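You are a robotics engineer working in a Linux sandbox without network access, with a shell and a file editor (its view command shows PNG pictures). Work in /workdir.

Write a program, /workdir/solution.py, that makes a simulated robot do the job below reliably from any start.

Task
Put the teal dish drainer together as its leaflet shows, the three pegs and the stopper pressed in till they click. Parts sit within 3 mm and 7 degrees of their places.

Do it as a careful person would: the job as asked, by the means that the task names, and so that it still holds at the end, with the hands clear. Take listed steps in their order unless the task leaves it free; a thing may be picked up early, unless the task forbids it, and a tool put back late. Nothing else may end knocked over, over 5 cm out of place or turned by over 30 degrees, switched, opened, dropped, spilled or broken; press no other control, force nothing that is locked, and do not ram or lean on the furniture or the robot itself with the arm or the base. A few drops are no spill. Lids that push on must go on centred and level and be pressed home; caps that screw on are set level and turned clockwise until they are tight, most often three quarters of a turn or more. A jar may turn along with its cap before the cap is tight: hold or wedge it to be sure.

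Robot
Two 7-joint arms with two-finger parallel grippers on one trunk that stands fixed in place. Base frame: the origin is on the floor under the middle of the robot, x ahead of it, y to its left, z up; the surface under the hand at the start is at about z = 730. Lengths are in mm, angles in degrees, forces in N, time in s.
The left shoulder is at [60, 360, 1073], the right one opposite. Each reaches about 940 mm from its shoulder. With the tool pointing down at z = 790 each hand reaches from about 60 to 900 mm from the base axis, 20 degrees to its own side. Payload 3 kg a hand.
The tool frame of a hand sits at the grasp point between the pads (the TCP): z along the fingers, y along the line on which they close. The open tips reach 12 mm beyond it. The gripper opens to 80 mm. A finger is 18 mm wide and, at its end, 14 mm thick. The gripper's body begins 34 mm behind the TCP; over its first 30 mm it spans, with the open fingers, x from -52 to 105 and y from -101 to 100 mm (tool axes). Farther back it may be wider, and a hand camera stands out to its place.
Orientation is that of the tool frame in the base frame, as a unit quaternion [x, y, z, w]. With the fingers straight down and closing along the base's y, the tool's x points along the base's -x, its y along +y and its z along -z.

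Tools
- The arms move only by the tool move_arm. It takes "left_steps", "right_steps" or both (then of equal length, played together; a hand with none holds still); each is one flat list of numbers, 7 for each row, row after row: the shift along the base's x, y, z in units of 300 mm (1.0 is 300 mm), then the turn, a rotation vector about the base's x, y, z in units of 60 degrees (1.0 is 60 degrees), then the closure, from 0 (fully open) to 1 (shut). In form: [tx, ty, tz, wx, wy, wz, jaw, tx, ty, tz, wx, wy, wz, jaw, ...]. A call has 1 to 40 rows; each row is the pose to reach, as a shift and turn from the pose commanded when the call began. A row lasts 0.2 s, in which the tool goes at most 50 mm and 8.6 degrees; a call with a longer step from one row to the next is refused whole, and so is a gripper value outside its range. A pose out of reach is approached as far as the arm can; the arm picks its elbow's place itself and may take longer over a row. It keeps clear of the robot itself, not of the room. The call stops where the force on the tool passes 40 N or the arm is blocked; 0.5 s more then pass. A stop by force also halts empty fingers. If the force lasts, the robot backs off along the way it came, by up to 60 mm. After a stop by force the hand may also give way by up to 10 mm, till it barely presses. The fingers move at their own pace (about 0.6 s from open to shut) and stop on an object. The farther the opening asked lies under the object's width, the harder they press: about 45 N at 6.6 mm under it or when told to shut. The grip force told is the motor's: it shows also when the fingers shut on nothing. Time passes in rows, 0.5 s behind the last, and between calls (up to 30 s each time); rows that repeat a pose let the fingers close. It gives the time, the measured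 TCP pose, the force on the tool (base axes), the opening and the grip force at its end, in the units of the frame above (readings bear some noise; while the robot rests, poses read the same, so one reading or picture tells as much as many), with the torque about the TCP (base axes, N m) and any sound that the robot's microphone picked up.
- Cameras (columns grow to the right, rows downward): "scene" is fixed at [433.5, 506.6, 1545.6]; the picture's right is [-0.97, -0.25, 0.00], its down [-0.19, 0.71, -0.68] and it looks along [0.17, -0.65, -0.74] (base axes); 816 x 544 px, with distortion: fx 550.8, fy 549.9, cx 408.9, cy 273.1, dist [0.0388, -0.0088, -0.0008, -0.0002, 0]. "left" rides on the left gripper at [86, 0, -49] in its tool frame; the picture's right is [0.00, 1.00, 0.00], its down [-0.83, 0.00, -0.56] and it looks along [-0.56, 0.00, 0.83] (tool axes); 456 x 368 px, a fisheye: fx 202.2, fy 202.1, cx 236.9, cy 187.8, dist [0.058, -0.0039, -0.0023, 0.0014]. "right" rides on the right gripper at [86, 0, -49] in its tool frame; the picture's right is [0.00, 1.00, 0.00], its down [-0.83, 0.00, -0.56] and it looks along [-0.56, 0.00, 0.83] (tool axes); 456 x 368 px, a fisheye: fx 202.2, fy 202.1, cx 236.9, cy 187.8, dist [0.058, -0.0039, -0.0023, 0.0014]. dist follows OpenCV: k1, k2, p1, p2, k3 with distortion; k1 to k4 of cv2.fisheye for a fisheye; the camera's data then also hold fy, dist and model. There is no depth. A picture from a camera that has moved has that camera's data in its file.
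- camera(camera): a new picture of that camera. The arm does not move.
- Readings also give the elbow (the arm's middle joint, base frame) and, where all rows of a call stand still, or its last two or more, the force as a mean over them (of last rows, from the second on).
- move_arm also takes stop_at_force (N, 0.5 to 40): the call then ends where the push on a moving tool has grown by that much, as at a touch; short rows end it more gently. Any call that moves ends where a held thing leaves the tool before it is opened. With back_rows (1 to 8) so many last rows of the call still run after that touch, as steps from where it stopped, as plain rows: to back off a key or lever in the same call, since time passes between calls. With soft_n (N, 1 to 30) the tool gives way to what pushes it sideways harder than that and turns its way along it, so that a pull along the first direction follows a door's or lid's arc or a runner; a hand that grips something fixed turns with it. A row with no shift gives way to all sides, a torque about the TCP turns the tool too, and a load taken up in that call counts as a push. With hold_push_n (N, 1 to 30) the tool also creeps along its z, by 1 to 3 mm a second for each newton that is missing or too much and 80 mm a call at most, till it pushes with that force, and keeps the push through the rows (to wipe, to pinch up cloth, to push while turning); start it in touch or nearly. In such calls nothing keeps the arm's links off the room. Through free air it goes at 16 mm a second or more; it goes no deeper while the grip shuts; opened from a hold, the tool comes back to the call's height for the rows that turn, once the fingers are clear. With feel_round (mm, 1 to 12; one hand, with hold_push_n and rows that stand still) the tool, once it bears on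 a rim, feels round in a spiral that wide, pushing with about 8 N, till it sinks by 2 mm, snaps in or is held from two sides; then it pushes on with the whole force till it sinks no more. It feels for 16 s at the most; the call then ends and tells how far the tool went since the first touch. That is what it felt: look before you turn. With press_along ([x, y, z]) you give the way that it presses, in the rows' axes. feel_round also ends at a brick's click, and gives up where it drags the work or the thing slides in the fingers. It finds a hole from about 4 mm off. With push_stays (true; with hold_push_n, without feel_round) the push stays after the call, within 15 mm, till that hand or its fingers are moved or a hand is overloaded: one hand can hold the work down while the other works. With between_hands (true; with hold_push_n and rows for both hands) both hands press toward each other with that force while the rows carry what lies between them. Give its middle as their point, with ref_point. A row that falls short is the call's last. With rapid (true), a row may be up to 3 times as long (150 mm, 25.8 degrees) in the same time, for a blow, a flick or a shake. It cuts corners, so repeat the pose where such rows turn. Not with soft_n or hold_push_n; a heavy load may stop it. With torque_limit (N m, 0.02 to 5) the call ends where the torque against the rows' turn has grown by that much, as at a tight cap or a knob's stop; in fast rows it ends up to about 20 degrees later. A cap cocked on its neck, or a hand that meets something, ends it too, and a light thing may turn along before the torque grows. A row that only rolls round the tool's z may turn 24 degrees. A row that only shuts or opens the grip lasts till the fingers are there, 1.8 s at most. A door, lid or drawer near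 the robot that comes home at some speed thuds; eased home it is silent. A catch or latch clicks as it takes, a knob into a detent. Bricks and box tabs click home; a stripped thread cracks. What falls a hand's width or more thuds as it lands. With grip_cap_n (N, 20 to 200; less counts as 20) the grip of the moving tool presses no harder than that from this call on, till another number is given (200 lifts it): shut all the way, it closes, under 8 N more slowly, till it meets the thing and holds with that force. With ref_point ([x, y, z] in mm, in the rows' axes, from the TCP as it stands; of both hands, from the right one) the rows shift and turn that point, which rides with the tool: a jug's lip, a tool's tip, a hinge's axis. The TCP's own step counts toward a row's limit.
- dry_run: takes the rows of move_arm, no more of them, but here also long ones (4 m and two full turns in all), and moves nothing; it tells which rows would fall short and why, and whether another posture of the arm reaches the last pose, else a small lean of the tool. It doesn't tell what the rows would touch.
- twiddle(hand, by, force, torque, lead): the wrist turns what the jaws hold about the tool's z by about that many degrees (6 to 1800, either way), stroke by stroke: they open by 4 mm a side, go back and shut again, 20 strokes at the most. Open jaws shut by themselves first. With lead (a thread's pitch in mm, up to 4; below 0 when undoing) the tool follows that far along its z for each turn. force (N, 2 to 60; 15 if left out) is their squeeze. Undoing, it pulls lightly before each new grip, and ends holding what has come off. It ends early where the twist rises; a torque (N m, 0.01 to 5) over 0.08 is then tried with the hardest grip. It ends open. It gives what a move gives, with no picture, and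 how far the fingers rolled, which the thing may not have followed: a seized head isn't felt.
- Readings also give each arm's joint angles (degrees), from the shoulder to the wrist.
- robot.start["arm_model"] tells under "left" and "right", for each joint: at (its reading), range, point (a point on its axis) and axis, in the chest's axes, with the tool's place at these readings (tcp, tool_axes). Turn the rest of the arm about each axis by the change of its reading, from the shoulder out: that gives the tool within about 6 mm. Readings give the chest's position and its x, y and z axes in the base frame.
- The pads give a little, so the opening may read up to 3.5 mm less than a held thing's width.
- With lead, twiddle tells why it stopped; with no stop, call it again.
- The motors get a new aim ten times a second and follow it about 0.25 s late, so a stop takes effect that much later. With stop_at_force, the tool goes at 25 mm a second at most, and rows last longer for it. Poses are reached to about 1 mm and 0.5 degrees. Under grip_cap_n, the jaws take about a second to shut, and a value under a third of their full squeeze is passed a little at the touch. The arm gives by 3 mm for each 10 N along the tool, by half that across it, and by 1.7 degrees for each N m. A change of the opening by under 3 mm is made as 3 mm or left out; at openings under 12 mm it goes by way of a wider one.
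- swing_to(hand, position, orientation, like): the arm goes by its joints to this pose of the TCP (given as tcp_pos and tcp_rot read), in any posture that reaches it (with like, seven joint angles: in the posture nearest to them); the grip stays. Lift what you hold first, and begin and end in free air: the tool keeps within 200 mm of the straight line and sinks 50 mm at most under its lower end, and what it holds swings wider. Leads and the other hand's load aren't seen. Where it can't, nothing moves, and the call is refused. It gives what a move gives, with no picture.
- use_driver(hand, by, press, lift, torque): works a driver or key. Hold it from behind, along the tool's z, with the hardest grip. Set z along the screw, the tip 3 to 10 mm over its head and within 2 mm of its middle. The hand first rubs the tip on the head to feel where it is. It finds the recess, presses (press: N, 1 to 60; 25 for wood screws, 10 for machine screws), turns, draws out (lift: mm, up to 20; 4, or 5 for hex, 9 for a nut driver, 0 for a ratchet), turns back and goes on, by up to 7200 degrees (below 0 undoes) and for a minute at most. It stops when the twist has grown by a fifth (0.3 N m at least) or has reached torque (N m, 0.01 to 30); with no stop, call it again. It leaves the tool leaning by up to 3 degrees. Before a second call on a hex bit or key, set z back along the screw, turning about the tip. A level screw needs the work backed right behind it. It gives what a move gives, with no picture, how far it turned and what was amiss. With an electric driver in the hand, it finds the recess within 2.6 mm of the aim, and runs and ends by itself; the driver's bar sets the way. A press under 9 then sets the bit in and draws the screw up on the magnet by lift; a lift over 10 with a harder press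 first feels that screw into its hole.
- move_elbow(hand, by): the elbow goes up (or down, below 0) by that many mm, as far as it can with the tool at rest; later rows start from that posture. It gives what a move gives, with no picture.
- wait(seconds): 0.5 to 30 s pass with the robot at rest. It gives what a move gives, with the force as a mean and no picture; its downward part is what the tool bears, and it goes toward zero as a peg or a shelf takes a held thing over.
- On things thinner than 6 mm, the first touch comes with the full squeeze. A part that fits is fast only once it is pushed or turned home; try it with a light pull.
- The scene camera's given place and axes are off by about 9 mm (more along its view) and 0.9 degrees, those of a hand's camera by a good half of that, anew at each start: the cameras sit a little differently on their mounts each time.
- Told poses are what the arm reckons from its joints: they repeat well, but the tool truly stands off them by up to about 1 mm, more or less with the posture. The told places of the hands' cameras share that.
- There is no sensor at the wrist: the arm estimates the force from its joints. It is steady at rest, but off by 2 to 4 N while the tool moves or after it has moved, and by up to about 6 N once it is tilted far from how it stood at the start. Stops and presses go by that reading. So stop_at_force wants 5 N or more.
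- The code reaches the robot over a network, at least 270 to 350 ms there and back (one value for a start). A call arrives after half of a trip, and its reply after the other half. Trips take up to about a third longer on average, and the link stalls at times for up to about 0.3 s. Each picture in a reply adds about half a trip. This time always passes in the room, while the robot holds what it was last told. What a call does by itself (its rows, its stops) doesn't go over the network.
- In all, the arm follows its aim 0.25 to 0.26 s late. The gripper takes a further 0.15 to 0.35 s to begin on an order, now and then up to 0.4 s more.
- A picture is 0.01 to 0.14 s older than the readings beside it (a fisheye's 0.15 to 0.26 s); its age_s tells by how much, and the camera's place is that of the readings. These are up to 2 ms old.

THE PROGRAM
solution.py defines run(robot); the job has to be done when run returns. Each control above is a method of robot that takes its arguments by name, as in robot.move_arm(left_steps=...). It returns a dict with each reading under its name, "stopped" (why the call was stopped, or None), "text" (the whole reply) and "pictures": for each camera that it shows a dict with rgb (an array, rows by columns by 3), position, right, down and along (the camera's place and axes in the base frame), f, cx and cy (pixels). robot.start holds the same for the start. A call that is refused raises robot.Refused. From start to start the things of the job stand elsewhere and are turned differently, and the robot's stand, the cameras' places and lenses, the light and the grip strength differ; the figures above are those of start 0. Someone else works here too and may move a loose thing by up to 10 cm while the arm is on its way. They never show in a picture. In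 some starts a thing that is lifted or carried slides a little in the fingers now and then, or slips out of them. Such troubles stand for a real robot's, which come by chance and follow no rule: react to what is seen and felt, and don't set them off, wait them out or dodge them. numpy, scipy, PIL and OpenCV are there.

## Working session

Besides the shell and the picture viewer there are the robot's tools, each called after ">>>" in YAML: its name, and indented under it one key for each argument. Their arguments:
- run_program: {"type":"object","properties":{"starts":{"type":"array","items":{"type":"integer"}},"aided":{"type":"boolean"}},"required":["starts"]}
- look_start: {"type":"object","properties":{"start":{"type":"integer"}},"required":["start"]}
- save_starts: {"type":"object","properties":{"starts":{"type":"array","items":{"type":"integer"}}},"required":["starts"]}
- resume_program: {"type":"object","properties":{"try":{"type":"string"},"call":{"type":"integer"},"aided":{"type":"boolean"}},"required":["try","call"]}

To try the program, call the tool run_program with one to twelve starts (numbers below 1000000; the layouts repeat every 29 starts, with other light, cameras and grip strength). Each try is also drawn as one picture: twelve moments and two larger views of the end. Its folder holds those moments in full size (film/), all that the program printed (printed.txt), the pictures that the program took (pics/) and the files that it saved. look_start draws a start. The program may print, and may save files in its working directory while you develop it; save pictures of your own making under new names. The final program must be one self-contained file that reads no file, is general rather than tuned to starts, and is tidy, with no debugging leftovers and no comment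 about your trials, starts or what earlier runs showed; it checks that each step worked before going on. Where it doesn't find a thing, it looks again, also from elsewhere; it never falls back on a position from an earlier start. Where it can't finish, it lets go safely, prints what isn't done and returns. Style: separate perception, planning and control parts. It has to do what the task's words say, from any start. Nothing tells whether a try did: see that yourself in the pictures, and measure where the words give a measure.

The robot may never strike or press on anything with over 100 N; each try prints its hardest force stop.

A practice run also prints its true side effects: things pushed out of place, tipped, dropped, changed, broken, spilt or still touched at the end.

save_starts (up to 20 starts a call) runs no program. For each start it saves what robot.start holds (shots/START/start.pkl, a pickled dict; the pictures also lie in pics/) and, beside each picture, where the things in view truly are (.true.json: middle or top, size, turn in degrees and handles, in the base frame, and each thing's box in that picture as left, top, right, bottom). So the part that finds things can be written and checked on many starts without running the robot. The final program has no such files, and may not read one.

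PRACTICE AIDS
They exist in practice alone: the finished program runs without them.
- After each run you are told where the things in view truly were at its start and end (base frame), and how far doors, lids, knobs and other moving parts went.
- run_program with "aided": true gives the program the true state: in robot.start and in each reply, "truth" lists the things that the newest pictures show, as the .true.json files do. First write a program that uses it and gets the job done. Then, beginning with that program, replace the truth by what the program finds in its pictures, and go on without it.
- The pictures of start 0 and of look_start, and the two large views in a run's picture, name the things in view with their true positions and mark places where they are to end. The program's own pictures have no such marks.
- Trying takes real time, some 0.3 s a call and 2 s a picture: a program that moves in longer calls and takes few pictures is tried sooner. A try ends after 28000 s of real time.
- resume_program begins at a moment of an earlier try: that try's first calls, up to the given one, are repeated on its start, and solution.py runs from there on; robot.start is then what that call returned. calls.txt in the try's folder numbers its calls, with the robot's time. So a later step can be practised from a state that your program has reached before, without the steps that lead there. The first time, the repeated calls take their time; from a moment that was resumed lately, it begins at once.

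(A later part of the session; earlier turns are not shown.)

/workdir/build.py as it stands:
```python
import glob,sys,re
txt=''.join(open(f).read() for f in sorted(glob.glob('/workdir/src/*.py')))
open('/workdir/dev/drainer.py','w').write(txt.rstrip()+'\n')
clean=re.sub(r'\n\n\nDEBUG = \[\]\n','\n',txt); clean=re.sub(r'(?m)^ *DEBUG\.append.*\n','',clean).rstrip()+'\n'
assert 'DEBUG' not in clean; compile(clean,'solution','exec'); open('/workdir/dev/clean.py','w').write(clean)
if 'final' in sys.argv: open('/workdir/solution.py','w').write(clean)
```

```bash
cd /workdir && python3 build.py && cat src/a_head.py src/b_models.py
```

```text
"""Assembles the teal dish drainer in the order of its leaflet.

The file has five parts: geometry, the models of the kit and the hand, perception (pictures to poses),
planning (poses to grasps and routes), and control (moves, and the job itself).
Lengths are in mm and poses are 4 x 4 matrices in the robot's base frame, unless a name says otherwise.
"""
import copy
import heapq
import itertools
from dataclasses import dataclass
from functools import cache, cached_property

import cv2
import numpy as np
from scipy import fft, ndimage
from scipy.spatial import ConvexHull
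from scipy.spatial.transform import Rotation


# ======================================================================================================
# Geometry
# ======================================================================================================

UP = np.array([0.0, 0.0, 1.0])


def unit(vectors):
    vectors = np.asarray(vectors, float)
    return vectors / (np.linalg.norm(vectors, axis=-1, keepdims=True) + 1e-12)


def frame(position=(0, 0, 0), axes=np.eye(3)):
    pose = np.eye(4)
    pose[:3, :3], pose[:3, 3] = axes, position
    return pose


def shift(x=0.0, y=0.0, z=0.0):
    return frame((x, y, z))


def turn(axis, degrees):
    """A turn about 'x', 'y', 'z' or a given direction."""
    axis = np.eye(3)["xyz".index(axis)] if isinstance(axis, str) else unit(axis)
    return frame(axes=cv2.Rodrigues(axis * np.radians(degrees))[0])


def level(x, y, z, yaw=0.0):
    return shift(x, y, z) @ turn("z", yaw)


def nudge(delta):
    """The pose for a small change: a shift, then a rotation vector in radians."""
    return frame(delta[:3], cv2.Rodrigues(np.array(delta[3:], float))[0])


def inverse(pose):
    return frame(-pose[:3, :3].T @ pose[:3, 3], pose[:3, :3].T)


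def carry(pose, points):
    return np.asarray(points, float) @ pose[:3, :3].T + pose[:3, 3]


def yaw_of(pose):
    return np.degrees(np.arctan2(pose[1, 0], pose[0, 0]))


def tilt_of(pose):
    return np.degrees(np.arccos(np.clip(pose[2, 2], -1, 1)))


def level_under(pose, z):
    return level(pose[0, 3], pose[1, 3], z, yaw_of(pose))


def raised(pose, by):
    return shift(z=by) @ pose


def at_height(pose, z):
    return raised(pose, z - pose[2, 3])


def wrap(degrees, period=360):
    return (degrees + period / 2) % period - period / 2


def rotation_between(start, goal):
    """The rotation vector, in degrees about the base's axes, that turns one pose into the other."""
    return Rotation.from_matrix(goal[:3, :3] @ start[:3, :3].T).as_rotvec(degrees=True)


def gap(a, b):
    return float(np.linalg.norm(a[:3, 3] - b[:3, 3]))


def grid(*axes):
    return np.stack(np.meshgrid(*axes, indexing="ij"), -1).reshape(-1, len(axes))


def box(xs, ys, zs):
    return grid(xs, ys, zs).astype(float)


def ring(radius, z, centre=(0, 0), count=32):
    angles = np.arange(count) * 2 * np.pi / count
    return np.column_stack([centre[0] + radius * np.cos(angles), centre[1] + radius * np.sin(angles),
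                            np.full(count, float(z))])


def lathe(profile, centre=(0, 0), count=32):
    """Corners of a solid of revolution, from (radius, z) pairs."""
    return np.vstack([ring(radius, z, centre, count) for radius, z in profile])


def rounded_rectangle(half_x, half_y, radius, z):
    angles = np.radians(np.arange(0, 360, 90)[:, None] + np.linspace(0, 90, 5)).ravel()
    signs = np.repeat([[1, 1], [-1, 1], [-1, -1], [1, -1]], 5, axis=0)
    xy = signs * [half_x - radius, half_y - radius] + radius * np.column_stack([np.cos(angles), np.sin(angles)])
    return np.column_stack([xy, np.full(len(xy), float(z))])


def plate(half_outline, thickness):
    """Corners of an upright plate, from the (x, z) outline of its right half."""
    return np.array([(side * x, face * thickness / 2, z)
                     for x, z in half_outline for side in (-1, 1) for face in (-1, 1)])


def along_line(corners, spacing):
    """Evenly spread points on a polyline, with the index of the stretch that each lies on."""
    ends = np.concatenate([[0], np.cumsum(np.linalg.norm(np.diff(corners, axis=0), axis=1))])
    count = max(1, round(ends[-1] / spacing))
    at = (np.arange(count) + 0.5) * ends[-1] / count
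    points = np.column_stack([np.interp(at, ends, corners[:, k]) for k in range(3)])
    return points, np.searchsorted(ends, at) - 1


class Solid:
    """A convex solid."""

    def __init__(self, corners):
        self.hull = ConvexHull(corners)
        self.corners = self.hull.points[self.hull.vertices]
        self.planes = np.unique(self.hull.equations.round(5), axis=0)
        self.middle = (self.corners.min(0) + self.corners.max(0)) / 2
        self.radius = np.linalg.norm(self.corners - self.middle, axis=1).max()

    def at(self, pose):
        moved = copy.copy(self)
        moved.corners, moved.middle = carry(pose, self.corners), carry(pose, self.middle)
        moved.planes = self.planes @ inverse(pose)
        return moved

    def span(self, places):
        """The heights of its underside and its top over each (x, y); the first is the greater beside it."""
        rise = self.planes[:, 2] + 1e-7
        heights = -(places @ self.planes[:, :2].T + self.planes[:, 3]) / rise
        return heights[:, rise < 0].max(1), heights[:, rise > 0].min(1)

    def edges(self):
        """Each edge as its two ends and the normals of the faces that meet there."""
        normals = self.hull.equations[:, :3]
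        for face, (corners, neighbours) in enumerate(zip(self.hull.simplices, self.hull.neighbors)):
            for k, other in enumerate(neighbours):
                if other > face and normals[face] @ normals[other] < 0.99999:
                    start, end = self.hull.points[np.delete(corners, k)]
                    yield start, end, normals[face], normals[other]

    def skin(self, spacing):
        """Points all over the surface."""
        points = [self.corners]
        for a, b, c in self.hull.points[self.hull.simplices]:
            count = int(np.linalg.norm([b - a, c - a, c - b], axis=1).max() / spacing * 2) + 2
            share = grid(*[np.linspace(0, 1, count)] * 2)
            points.append(a + share[share.sum(1) < 1.001] @ np.array([b - a, c - a]))
        points = np.vstack(points)
        points = points[np.argsort(-np.abs(points - self.middle).sum(1))]
        return points[np.unique(np.round(points / spacing), axis=0, return_index=True)[1]]

    def hides(self, eye, points, grow):
        """Which of the points lie in or behind the solid, grown by a margin, as seen from the eye."""
        rays = points - eye
        nearest = np.clip(rays @ (self.middle - eye) / (rays * rays).sum(1), 0, 1)
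        close = np.linalg.norm(eye + nearest[:, None] * rays - self.middle, axis=1) < self.radius + 2 * abs(grow)
        outside = self.planes[:, :3] @ eye + self.planes[:, 3] - grow
        close &= outside.max() > 0
        if close.any():
            rate = rays[close] @ self.planes[:, :3].T + 1e-9
            share = -outside / rate
            close[close] = np.where(rate < 0, share, 0).max(1) < np.where(rate > 0, share, 1).min(1).clip(max=1)
        return close


class Shape:
    """A rigid thing as convex solids, with samples of the edges that a camera can pick out.

    A sample is a row of point, tangent, the normals of the two faces that meet there, and a flag
    for creases; an edge that is no crease shows only where it forms the outline.
    """

    def __init__(self, spacing=4.0):
        self.spacing = spacing
        self.solids = []
        self.samples = np.zeros((0, 13))

    def solid(self, corners, edges=True):
        self.solids.append(Solid(corners))
        return self.contour(corners) if edges else self

    def contour(self, corners):
        """The edges of a convex solid, without its bulk."""
        owed = 0.0
        for start, end, first, second in Solid(corners).edges():
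            crease = first @ second < 0.8
            length = np.linalg.norm(end - start)
            if crease and length < self.spacing:
                owed += length
                if owed < self.spacing:
                    continue
                owed -= self.spacing
            self._add(along_line(np.array([start, end]), self.spacing)[0], unit(end - start), first, second, crease)
        return self

    def mark(self, corners, wall=0, spacing=None, closed=True):
        """A level edge, counterclockwise. It shows from above (wall 0), or only where the wall that
        belongs to it is seen: one that faces outward (1) or inward (-1)."""
        corners = np.vstack([corners, corners[:1]]) if closed else np.array(corners, float)
        points, stretch = along_line(corners, spacing or self.spacing)
        tangents = unit(np.diff(corners, axis=0))[stretch]
        facing = unit(wall * np.cross(tangents, UP) - 0.08 * UP) if wall else UP
        self._add(points, tangents, facing, facing, True)
        return self

    def rounded(self):
        """Lets none of its edges so far count as a crease."""
        self.samples[:, 12] = 0
        return self

    def join(self, other, pose):
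        directions = (other.samples[:, 3:12].reshape(-1, 3) @ pose[:3, :3].T).reshape(-1, 9)
        moved = np.column_stack([carry(pose, other.samples[:, :3]), directions, other.samples[:, 12]])
        self.samples = np.vstack([self.samples, moved])
        self.solids += [solid.at(pose) for solid in other.solids]
        return self

    def at(self, pose):
        return Shape().join(self, pose)

    def _add(self, points, tangents, first, second, crease):
        columns = [np.broadcast_to(column, points.shape) for column in (points, tangents, first, second)]
        self.samples = np.vstack([self.samples, np.column_stack(columns + [np.full(len(points), crease)])])

    @cached_property
    def corners(self):
        return np.vstack([solid.corners for solid in self.solids])

    @cached_property
    def skin(self):
        return np.vstack([solid.skin(5.0) for solid in self.solids])

    def section(self, places, z):
        """Which of the (x, y) lie inside it at this height."""
        spans = [solid.span(places) for solid in self.solids]
        return np.any([(low <= z) & (z <= high) for low, high in spans], axis=0)

    def touches(self, points, margin):
        return any((points @ solid.planes[:, :3].T + solid.planes[:, 3]).max(1).min() < margin for solid in self.solids)

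    def hides(self, eye, points, grow):
        hidden = np.zeros(len(points), bool)
        for solid in self.solids:
            hidden |= solid.hides(eye, points, grow)
        return hidden

    def shown(self, eye):
        """The edge samples that can be seen from the eye."""
        sight = unit(eye - self.samples[:, :3])
        first, second = (sight * self.samples[:, 6:9]).sum(1), (sight * self.samples[:, 9:12]).sum(1)
        outline = (first > 0) != (second > 0)
        samples = self.samples[outline | ((self.samples[:, 12] > 0) & (np.minimum(first, second) > 0.06))]
        lifted = samples[:, :3] + 0.4 * unit(samples[:, 6:9] + samples[:, 9:12])
        return samples[~self.hides(eye, lifted, -0.1)]


# ======================================================================================================
# Models of the kit and the hand. A part's frame lies in the middle of its underside, z up.
# ======================================================================================================

FLOOR = 7.5
RAIL_HEIGHT = 18.0
RAIL_HOLES = (-76, -56, -28, 0, 28, 56, 76)
RAIL_PLACES = ((-52, 72), (-52, -8))
SOCKETS = ((-112, -66), (-40, -66), (32, -66))
SOCKET_TOP = 20.7
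DRAIN, DRAIN_TOP = (112, -74), 12.9
POT_PLACE, CUP_PLACE, FENCE_TOP = (100, -18), (100, 58), 14.4
FINGERTIP = 12.0
PINS = tuple((x + end, y) for x, y in RAIL_PLACES for end in (RAIL_HOLES[0], RAIL_HOLES[-1]))


def base_outline():
    return Shape(8).mark(rounded_rectangle(147.7, 102.8, 13.3, 20.1), wall=-1)


def base_shape():
    shape = base_outline().solid(box((-148, 148), (-103, 103), (0, FLOOR - 0.5)), edges=False)
    for side in (-1, 1):
        shape.solid(box((side * 145, side * 147.5), (-96, 96), (0, 19.7)), edges=False)
        shape.solid(box((-141, 141), (side * 100, side * 102.5), (0, 19.7)), edges=False)
    for centre, bore, radius, top in [(at, 5.5, 10.7, SOCKET_TOP) for at in SOCKETS] + [(DRAIN, 8.6, 13.1, DRAIN_TOP)]:
        shape.solid(lathe([(radius - 0.6, FLOOR), (radius - 0.6, top - 0.5)], centre, 12), edges=False)
        shape.mark(ring(bore, top, centre), wall=-1 if centre == DRAIN else 0, spacing=2.2)
        shape.mark(ring(radius, top, centre), wall=1, spacing=3).mark(ring(radius, FLOOR, centre), wall=1, spacing=3)
    for z in (FLOOR, FENCE_TOP):
        shape.mark(ring(24.1, z, POT_PLACE), wall=-1, spacing=5).mark(ring(26.5, z, POT_PLACE), wall=1, spacing=5)
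    for half, wall in ((30.1, -1), (32.8, 1)):
        for side in (-1, 1):
            fence = side * np.array([(13, -half), (half, -half), (half, half), (13, half)]) + CUP_PLACE
            shape.mark(np.column_stack([fence, np.full(4, FLOOR)]), wall=wall, spacing=5, closed=False)
    for pin in PINS:
        shape.solid(lathe([(2.2, FLOOR), (2.2, 17)], pin, 8), edges=False)
        shape.mark(ring(2.7, FLOOR, pin), wall=1, spacing=1.7)
    return shape


def rail_shape():
    shape = Shape(6).solid(box((-86, 86), (-10, 10), (0, RAIL_HEIGHT)))
    for x in RAIL_HOLES:
        shape.mark(ring(3.4, RAIL_HEIGHT, (x, 0)), spacing=1.8)
    return shape


def divider_shape():
    arc = [(52 * np.cos(a), 35 + 48 * np.sin(a)) for a in np.linspace(0, np.pi / 2, 13)]
    shape = Shape(4).solid(plate([(52, 15)] + arc, 6))
    for x in (-40, 40):
        shape.solid(lathe([(2, 0), (3, 1.5), (3, 15)], (x, 0), 12))
    return shape


def peg_shape():
    dome = [(7 * np.cos(a), 85.3 + 9.7 * np.sin(a)) for a in np.radians([0, 25, 50, 75])]
    body, spigot = lathe([(6.2, 13), (7, 14)] + dome, count=24), lathe([(3.8, 0), (5, 1.5), (5, 13)], count=24)
    return Shape(3).solid(body).solid(spigot).rounded()


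def stopper_shape():
    head, plug = lathe([(11, 7), (12, 8.2), (12, 16.8), (11, 18)]), lathe([(6.7, 0), (8, 1.3), (8, 7)])
    return Shape(2).solid(head).solid(plug).rounded()


def pot_shape():
    return Shape(3).solid(lathe([(23, 0.6), (23, 60)], count=48)).mark(ring(20, 60), spacing=3)


def rib_shape():
    """The two pairs of ribs in the cup that guide the partition."""
    shape = Shape(4)
    for x, y in grid((-1, 1), (-1, 1)):
        shape.solid(box((x * 21.5, x * 26), (y * 2, y * 4.4), (3, 79)))
    return shape


def cup_shape():
    lip = [(27.5 + 1.4 * np.cos(a), 83.6 + 1.4 * np.sin(a)) for a in np.radians([0, 30, 60, 90])]
    rings = [rounded_rectangle(half, half, half - 24.2, z) for half, z in [(27.6, 0), (28.9, 1.3)] + lip]
    shape = Shape(4).contour(np.vstack(rings)).rounded().solid(box((-27, 27), (-27, 27), (1, 2.5)), edges=False)
    for quarter in range(4):
        shape.solid(carry(turn("z", 90 * quarter), box((26.7, 28.3), (-26, 26), (1, 84))), edges=False)
    return shape.mark(rounded_rectangle(26.2, 26.2, 3.5, 84.8), spacing=2)


def partition_shape():
    return Shape(3).solid(plate([(22, 0), (25, 5), (25, 88), (15, 100)], 3))


def block_shape(half_x, half_y, height):
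    return Shape(6).solid(box((-half_x, half_x), (-half_y, half_y), (0, height)))


def slotted_block_shape():
    shape = block_shape(33, 22, 6)
    for side in (-1, 1):
        shape.solid(box((-33, 33), (side * 2, side * 13.5), (6, 26)))
    return shape


def leaflet_shape():
    """The leaflet on its stand; its foot runs along x, and it leans back toward y."""
    return Shape(12).solid([(x, y, z) for x in (-210, 210) for y, z in ((0, 2.5), (140, 265), (188, 2.5))])


def leaflet_foot_shape():
    strip = Shape().solid(box((-210, 210), (0, 50), (0, 2.2)), edges=False)
    return strip.mark([(-210, 0, 2), (210, 0, 2)], closed=False)


def hand_solids(opening):
    """Corners, in the tool frame, of the two fingers' solids and of the rest of the hand."""
    fingers = []
    for side in (-1, 1):
        def across(near, far):
            return side * (opening / 2 + near), side * (opening / 2 + far)
        fingers.append(box((-9, 9), across(0, 14), (-7, 11.5)))
        fingers.append(np.vstack([box((-9, 9), across(7, 14), (-7,)),
                                  box((-10.5, 10.5), across(11, 25.5), (-21, -36))]))
    rest = [np.vstack([box((-19, 19), (-97, 97), (-34,)), box((-23, 23), (-101, 101), (-42,)),
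                       box((-31, 31), (-101, 101), (-112,))]),
            box((-53, -20), (-17, 17), (-83, -44)),
            np.array([(x, y, -z) for x, z in ((100, 48), (115, 69), (94, 84), (74, 61)) for y in (-17, 17)]),
            np.vstack([box((85,), (-6, 6), (-66, -79)), box((25,), (-6, 6), (-88, -101))]),
            lathe([(47, -104), (47, -260)], count=12),
            box((-40, 40), (-96, 96), (-162, -112))]
    return fingers, rest


@cache
def hand_shape(opening, own_view=False):
    """The hand; its own camera sees no more of it than the fingers and the palm."""
    fingers, rest = hand_solids(opening)
    shape = Shape()
    for corners in fingers + (rest[:1] if own_view else rest):
        shape.solid(corners, edges=False)
    return shape


@dataclass(frozen=True)
class Handling:
    """How a part is gripped across its y axis and set in."""
    width: float
    heights: tuple              # of the grasp point over its underside, the best first
    openings: tuple             # to take it with, the best first
    release: float              # by how much the fingers open to let it go
    entry: float                # how far it sinks from the first touch to its seat
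    offsets: tuple = (0,)       # of the grasp point along its x axis
    clicks: bool = False


@dataclass(frozen=True, eq=False)
class Kind:
    """A kind of thing."""
    name: str
    shape: Shape
    period: float               # the turn after which it looks the same; 0 if it is round
    cues: tuple = ()            # the picture layers and heights by which it is found on the table
    sure: float = 0.5           # the support from which it counts as found
    tint: str = None            # the picture layer in which it stands out
    handling: Handling = None
    pinches: tuple = ()         # where to take it if it has fallen over: x, z, the closing axis and the width
    riders: tuple = ()          # the parts that come standing in it, with their places
    count: int = 1

    @property
    def height(self):
        return self.shape.corners[:, 2].max()

    @property
    def middle(self):
        return shift(z=self.height / 2)


STOPPER = Kind("stopper", stopper_shape(), 0, (("edges", 17), ("grey", 14)), 0.58, "grey",
               Handling(24, (21,), (44, 32), 4, 6.5, clicks=True),
               pinches=((0, 11, "x", 24), (0, 9, "z", 18)))
RAIL = Kind("rail", rail_shape(), 180, (("edges", RAIL_HEIGHT),), 0.6, count=2,
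            handling=Handling(20, (15, 17.5), (38, 30, 25), 4, 11, offsets=(0, -20, 20, -40, 40, -60, 60)),
            pinches=((42, 9, "z", 18), (66, 9, "z", 18), (0, 9, "z", 18)))
DIVIDER = Kind("divider", divider_shape(), 180, tint="grey",
               handling=Handling(6, (72.5,), (24, 16), 7, 15),
               pinches=((40, 4, "x", 6), (0, 49, "z", 68), (40, 27, "y", 6), (0, 27, "y", 6)))
PEG = Kind("peg", peg_shape(), 0, tint="grey",
           handling=Handling(14, (72, 80, 88), (34, 24), 8, 14, clicks=True),
           pinches=((0, 42, "x", 14), (0, 24, "x", 14), (0, 60, "x", 14), (0, 77, "x", 14)))
POT = Kind("brush pot", pot_shape(), 0, (("edges", 60),), 0.5, "grey",
           Handling(46, (44, 52, 60), (68, 56), 6, 7),
           pinches=((0, 14, "x", 46), (0, 45, "x", 46), (0, 30, "z", 60)))
CUP = Kind("cutlery cup", cup_shape(), 90, (("edges", 84.5),), 0.5, "grey",
           Handling(58, (68, 76, 84), (80, 68), 6, 7),
           pinches=((0, 30, "x", 58), (0, 14, "x", 58), (0, 65, "x", 58)))
PARTITION = Kind("partition", partition_shape(), 180, tint="orange",
                 handling=Handling(3, (80, 90), (24, 14), 10, 76),
                 pinches=((0, 40, "x", 50), (0, 18, "x", 50), (0, 72, "x", 50), (0, 18, "y", 3)))
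DIVIDER_BLOCK = Kind("divider block", block_shape(58, 95, 22), 180, (("edges", 22), ("grey", 55)), 0.55,
                     riders=tuple((DIVIDER, shift(0, y, 7)) for y in range(-80, 81, 40)))
PEG_BLOCK = Kind("peg block", block_shape(62, 18, 20), 180, (("edges", 20), ("grey", 30), ("grey", 55)), 0.55,
                 riders=tuple((PEG, shift(x, 0, 6)) for x in (-45, 0, 45)))
SLOTTED_BLOCK = Kind("slotted block", slotted_block_shape(), 180, (("edges", 26), ("orange", 40), ("orange", 80)), 0.48,
                     riders=((PARTITION, shift(0, 0, 6)),))
BASE = Kind("base", base_shape(), 360, (("teal", 5),), 0.55)
LEAFLET = Kind("leaflet", leaflet_shape(), 360, (("edges", 2), ("grey", 2)), 0.45, "grey")
LOOSE_KINDS = (CUP, POT, DIVIDER_BLOCK, SLOTTED_BLOCK, RAIL, PEG_BLOCK, STOPPER)
BASE_OUTLINE, RIBS = base_outline(), rib_shape()

# The leaflet's steps in their order: the part, what it goes into, and its seats there.
STEPS = (
    (STOPPER, BASE, [shift(*DRAIN, 6.5)]),
    (RAIL, BASE, [shift(*at, FLOOR) for at in RAIL_PLACES]),
    (DIVIDER, BASE, [level(*np.mean(RAIL_PLACES, 0) + (x, 0), FLOOR + 3, 90) for x in RAIL_HOLES[1:-1]]),
    (PEG, BASE, [shift(*at, SOCKET_TOP - 14) for at in SOCKETS]),
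    (POT, BASE, [shift(*POT_PLACE, FLOOR)]),
    (CUP, BASE, [shift(*CUP_PLACE, FLOOR)]),
    (PARTITION, CUP, [shift(0, 0, 3)]),
)
```

```bash
cd /workdir && cat src/c_vision.py
```

```text
# ======================================================================================================
# Perception: cameras, and fitting a shape's edges to pictures
# ======================================================================================================

LENS_CIRCLE = np.radians(60)
EDGE_NOISE = 0.7
WEAKEST_EDGE = 0.025


class Estimate:
    """A pose, with how far it may be off along and about its own axes (mm and degrees)."""

    def __init__(self, pose, shifts=(0, 0, 0), turns=(0, 0, 0)):
        self.pose = pose.copy()
        self.spread = np.concatenate([np.broadcast_to(shifts, 3), np.radians(np.broadcast_to(turns, 3))]) + 1e-7
        self.moved = np.zeros(6)

    def move(self, delta):
        self.pose = self.pose @ nudge(delta)
        self.moved += delta

    def fix(self):
        self.spread[:], self.moved[:] = 1e-7, 0


def hidden(eye, points, bodies, grow):
    """Which of the points lie in or behind one of the (shape, pose) bodies, as seen from the eye."""
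    result = np.zeros(len(points), bool)
    for shape, pose in bodies:
        back = inverse(pose)
        result |= shape.hides(carry(back, eye), carry(back, points), grow)
    return result


class View:
    """A picture from a hand's camera. Its true place is the told one, corrected by the camera's mount
    and by the slack of the arm's own reckoning."""

    def __init__(self, picture, mount, hands):
        self.picture, self.mount, self.hands = picture, mount, hands
        axes = np.column_stack([picture[name] for name in ("right", "down", "along")])
        self.told = frame(picture["position"], Rotation.from_matrix(axes).as_matrix())
        self.slack = Estimate(np.eye(4))
        self.rgb = cv2.GaussianBlur(picture["rgb"].astype(np.float32), (0, 0), 0.7)

    @property
    def pose(self):
        return self.told @ self.mount.pose @ self.slack.pose

    @property
    def eye(self):
        return self.pose[:3, 3]

    def pixels(self, local):
        """Where points, given in the camera's frame, appear."""
        data = self.picture
        off_axis = np.hypot(local[..., 0], local[..., 1]) + 1e-9
        angle = np.arctan2(off_axis, local[..., 2])
        scale = angle * np.polyval([*data["dist"][::-1], 1], angle ** 2) / off_axis
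        return local[..., :2] * scale[..., None] * [data["f"], data["fy"]] + [data["cx"], data["cy"]]

    def project(self, points):
        return self.pixels(carry(inverse(self.pose), points))

    def sees(self, points, blockers=(), hand_margin=1.5):
        """Which points are in the picture and hidden neither by a hand nor by a (shape, pose) blocker."""
        local = carry(inverse(self.pose), points)
        at = self.pixels(local)
        height, width = self.rgb.shape[:2]
        seen = (unit(local)[:, 2] > np.cos(LENS_CIRCLE)) & (at > 3).all(1) & (at < [width - 4, height - 4]).all(1)
        for bodies, grow in ((self.hands, hand_margin), (blockers, 0.7)):
            seen[seen] = ~hidden(self.eye, points[seen], bodies, grow)
        return seen

    @cached_property
    def teal(self):
        red, green, blue = np.moveaxis(self.rgb, -1, 0)
        return np.clip((np.minimum(green, blue * 1.2) - red) / (green + 15) * 4, 0, 1)

    @cached_property
    def warmth(self):
        """How much redder each pixel is than the wood of the table."""
        warmth = np.log((self.rgb[..., 0] + 6) / (self.rgb[..., 2] + 6))
        return warmth - np.median(np.append(warmth[(warmth > 0.35) & (warmth < 1)], np.float32(0.6)))

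    @cached_property
    def grey(self):
        return np.clip((-0.12 - self.warmth) / 0.14, 0, 1) * (1 - self.teal)

    @cached_property
    def orange(self):
        return np.clip((self.warmth - 0.15) / 0.25, 0, 1)

    @cached_property
    def foreign(self):
        return np.maximum(self.grey + self.teal, self.orange)

    @cached_property
    def slopes(self):
        """Products of the colour's slopes along rows and columns, relative to the brightness."""
        smooth = cv2.GaussianBlur(self.rgb, (0, 0), 0.8)
        scale = 8 * (cv2.GaussianBlur(smooth, (0, 0), 3).mean(2, keepdims=True) + 20)
        dx, dy = cv2.Sobel(smooth, -1, 1, 0) / scale, cv2.Sobel(smooth, -1, 0, 1) / scale
        return np.dstack([(dx * dx).sum(2), 2 * (dx * dy).sum(2), (dy * dy).sum(2)])


def look_up(image, at, method=cv2.INTER_LINEAR):
    """The image's values at an array of pixel places (rows by columns by 2)."""
    return cv2.remap(image, at.astype(np.float32), None, method, borderMode=cv2.BORDER_REPLICATE)


class Sighting:
    """One shape in one view. Its pose is `place`, in the frame `carrier` if a hand holds it."""

    def __init__(self, view, shape, place, blockers=(), carrier=np.eye(4), hand_margin=1.5):
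        self.view, self.shape, self.place = view, shape, place
        self.blockers, self.carrier, self.hand_margin = blockers, carrier, hand_margin
        self.select()

    @property
    def to_camera(self):
        return inverse(self.view.pose) @ self.carrier @ self.place.pose

    def select(self):
        pose = self.carrier @ self.place.pose
        samples = self.shape.shown(carry(inverse(pose), self.view.eye))
        samples = samples[self.view.sees(carry(pose, samples[:, :3]), self.blockers, self.hand_margin)]
        self.points, self.tangents = samples[:, :3], samples[:, 3:6]

    def project(self):
        """The samples' pixels and edge normals, and how the pixels move with the camera and the shape."""
        relative = self.to_camera
        local = carry(relative, self.points)
        at = self.view.pixels(local)
        slope = (self.view.pixels(local[:, None] + 0.01 * np.eye(3)) - at[:, None]).transpose(0, 2, 1) / 0.01
        own_slope = slope @ relative[:3, :3]
        tangent = unit(np.einsum("nik,nk->ni", own_slope, self.tangents))
        by_camera = -np.concatenate([slope, np.cross(local[:, None], slope)], 2)
        by_shape = np.concatenate([own_slope, np.cross(self.points[:, None], own_slope)], 2)
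        return at, tangent[:, ::-1] * [1, -1], by_camera, by_shape

    def match(self, reach, layer="rgb"):
        """Finds, within `reach` pixels across each sample, the edge that the picture shows."""
        at, self.normals = self.project()[:2]
        steps = np.arange(-reach - 1, reach + 1.01, 0.5)
        line = at[:, None] + steps[:, None] * self.normals[:, None]
        aside = self.normals[:, None, ::-1] * [0.7, -0.7]
        image = getattr(self.view, layer)
        colour = sum(look_up(image, line + k * aside, cv2.INTER_CUBIC) for k in (-1, 0, 1)) / 3
        if layer == "rgb":
            rise = np.linalg.norm(colour[:, 2:] - colour[:, :-2], axis=2) / (colour.mean((1, 2)) + 20)[:, None]
        else:
            rise = np.abs(colour[:, 2:] - colour[:, :-2])
        before, here, after, steps = rise[:, :-2], rise[:, 1:-1], rise[:, 2:], steps[2:-2]
        merit = here * (here >= after) * (here > before) * np.exp(-(steps / reach) ** 2)
        best = np.arange(len(at)), merit.argmax(1)
        bend = np.minimum(before[best] - 2 * here[best] + after[best], -1e-9)
        self.offsets = steps[best[1]] + 0.25 * np.clip((before[best] - after[best]) / bend, -1, 1)
        self.found = at + self.offsets[:, None] * self.normals
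        strength = here[best] * (merit[best] > 0)
        self.weights = np.clip(strength / WEAKEST_EDGE - 1, 0, 3) / 3


def fit(sightings, reaches=(3, 2, 1.5), layer="rgb"):
    """Moves the shapes, mounts and slacks, each within its spread, till the edges lie on the pictures'."""
    unknowns = list({id(e): e for s in sightings for e in (s.place, s.view.mount, s.view.slack)}.values())
    span = {id(e): slice(6 * k, 6 * k + 6) for k, e in enumerate(unknowns)}
    spread = np.concatenate([e.spread for e in unknowns])
    for reach in reaches:
        for sighting in sightings:
            sighting.select()
        active = [s for s in sightings if len(s.points)]
        for sighting in active:
            sighting.match(reach, layer)
        for tolerance in (0.5 * reach, 0.3 * reach, 0.3 * reach):
            normal = np.eye(len(spread))
            pull = -np.concatenate([e.moved for e in unknowns]) / spread
            for s in active:
                at, _, by_camera, by_shape = s.project()
                miss = ((s.found - at) * s.normals).sum(1)
                weight = s.weights / (1 + (miss / tolerance) ** 2) / max(EDGE_NOISE, tolerance) ** 2
                columns = np.r_[span[id(s.place)], span[id(s.view.mount)], span[id(s.view.slack)]]
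                rows = np.einsum("ni,nik->nk", s.normals, np.concatenate([by_shape, by_camera, by_camera], 2))
                rows = rows * spread[columns]
                normal[np.ix_(columns, columns)] += rows.T @ (rows * weight[:, None])
                pull[columns] += rows.T @ (weight * miss)
            delta = np.linalg.solve(normal, pull) * spread
            for estimate in unknowns:
                estimate.move(delta[span[id(estimate)]])
    return support(sightings)


def support(sightings):
    """The share of the shapes' edges that the pictures bear out."""
    shares = []
    for sighting in sightings:
        if len(sighting.points):
            sighting.match(2.5)
            shares.append(np.sqrt(sighting.weights) * np.exp(-(sighting.offsets / 1.0) ** 2))
    shares = np.concatenate(shares + [np.zeros(8)])
    return float(shares.mean())


def search(sightings, deltas):
    """Moves the sightings' common shape by the one of the small changes that brings most edges to bear."""
    turns = Rotation.from_rotvec(deltas[:, 3:]).as_matrix()
    every = slice(None, None, max(1, sum(len(s.points) for s in sightings) // 400))
    merit = np.zeros(len(deltas))
    for sighting in (s for s in sightings if len(s.points)):
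        normals = sighting.project()[1][every]
        across = np.column_stack([normals[:, 0] ** 2, normals.prod(1), normals[:, 1] ** 2])
        for batch in np.array_split(np.arange(len(deltas)), len(deltas) // 400 + 1):
            points = sighting.points[every] @ turns[batch].transpose(0, 2, 1) + deltas[batch, None, :3]
            slopes = look_up(sighting.view.slopes, sighting.view.pixels(carry(sighting.to_camera, points)))
            strength = np.sqrt(np.maximum(2 * (slopes * across).sum(2) - slopes[..., 0] - slopes[..., 2], 0))
            merit[batch] += (strength / (strength + 0.06)).sum(1)
    sightings[0].place.move(deltas[merit.argmax()])


def changes(**ranges):
    """All combinations of small changes; each of x, y, z, rx, ry, rz is given as (limit, steps to either side)."""
    axes = []
    for name in ("x", "y", "z", "rx", "ry", "rz"):
        limit, steps = ranges.get(name, (0, 0))
        values = np.unique(np.linspace(-limit, limit, 2 * steps + 1))
        axes.append(np.radians(values) if name[0] == "r" else values)
    return grid(*axes)
```

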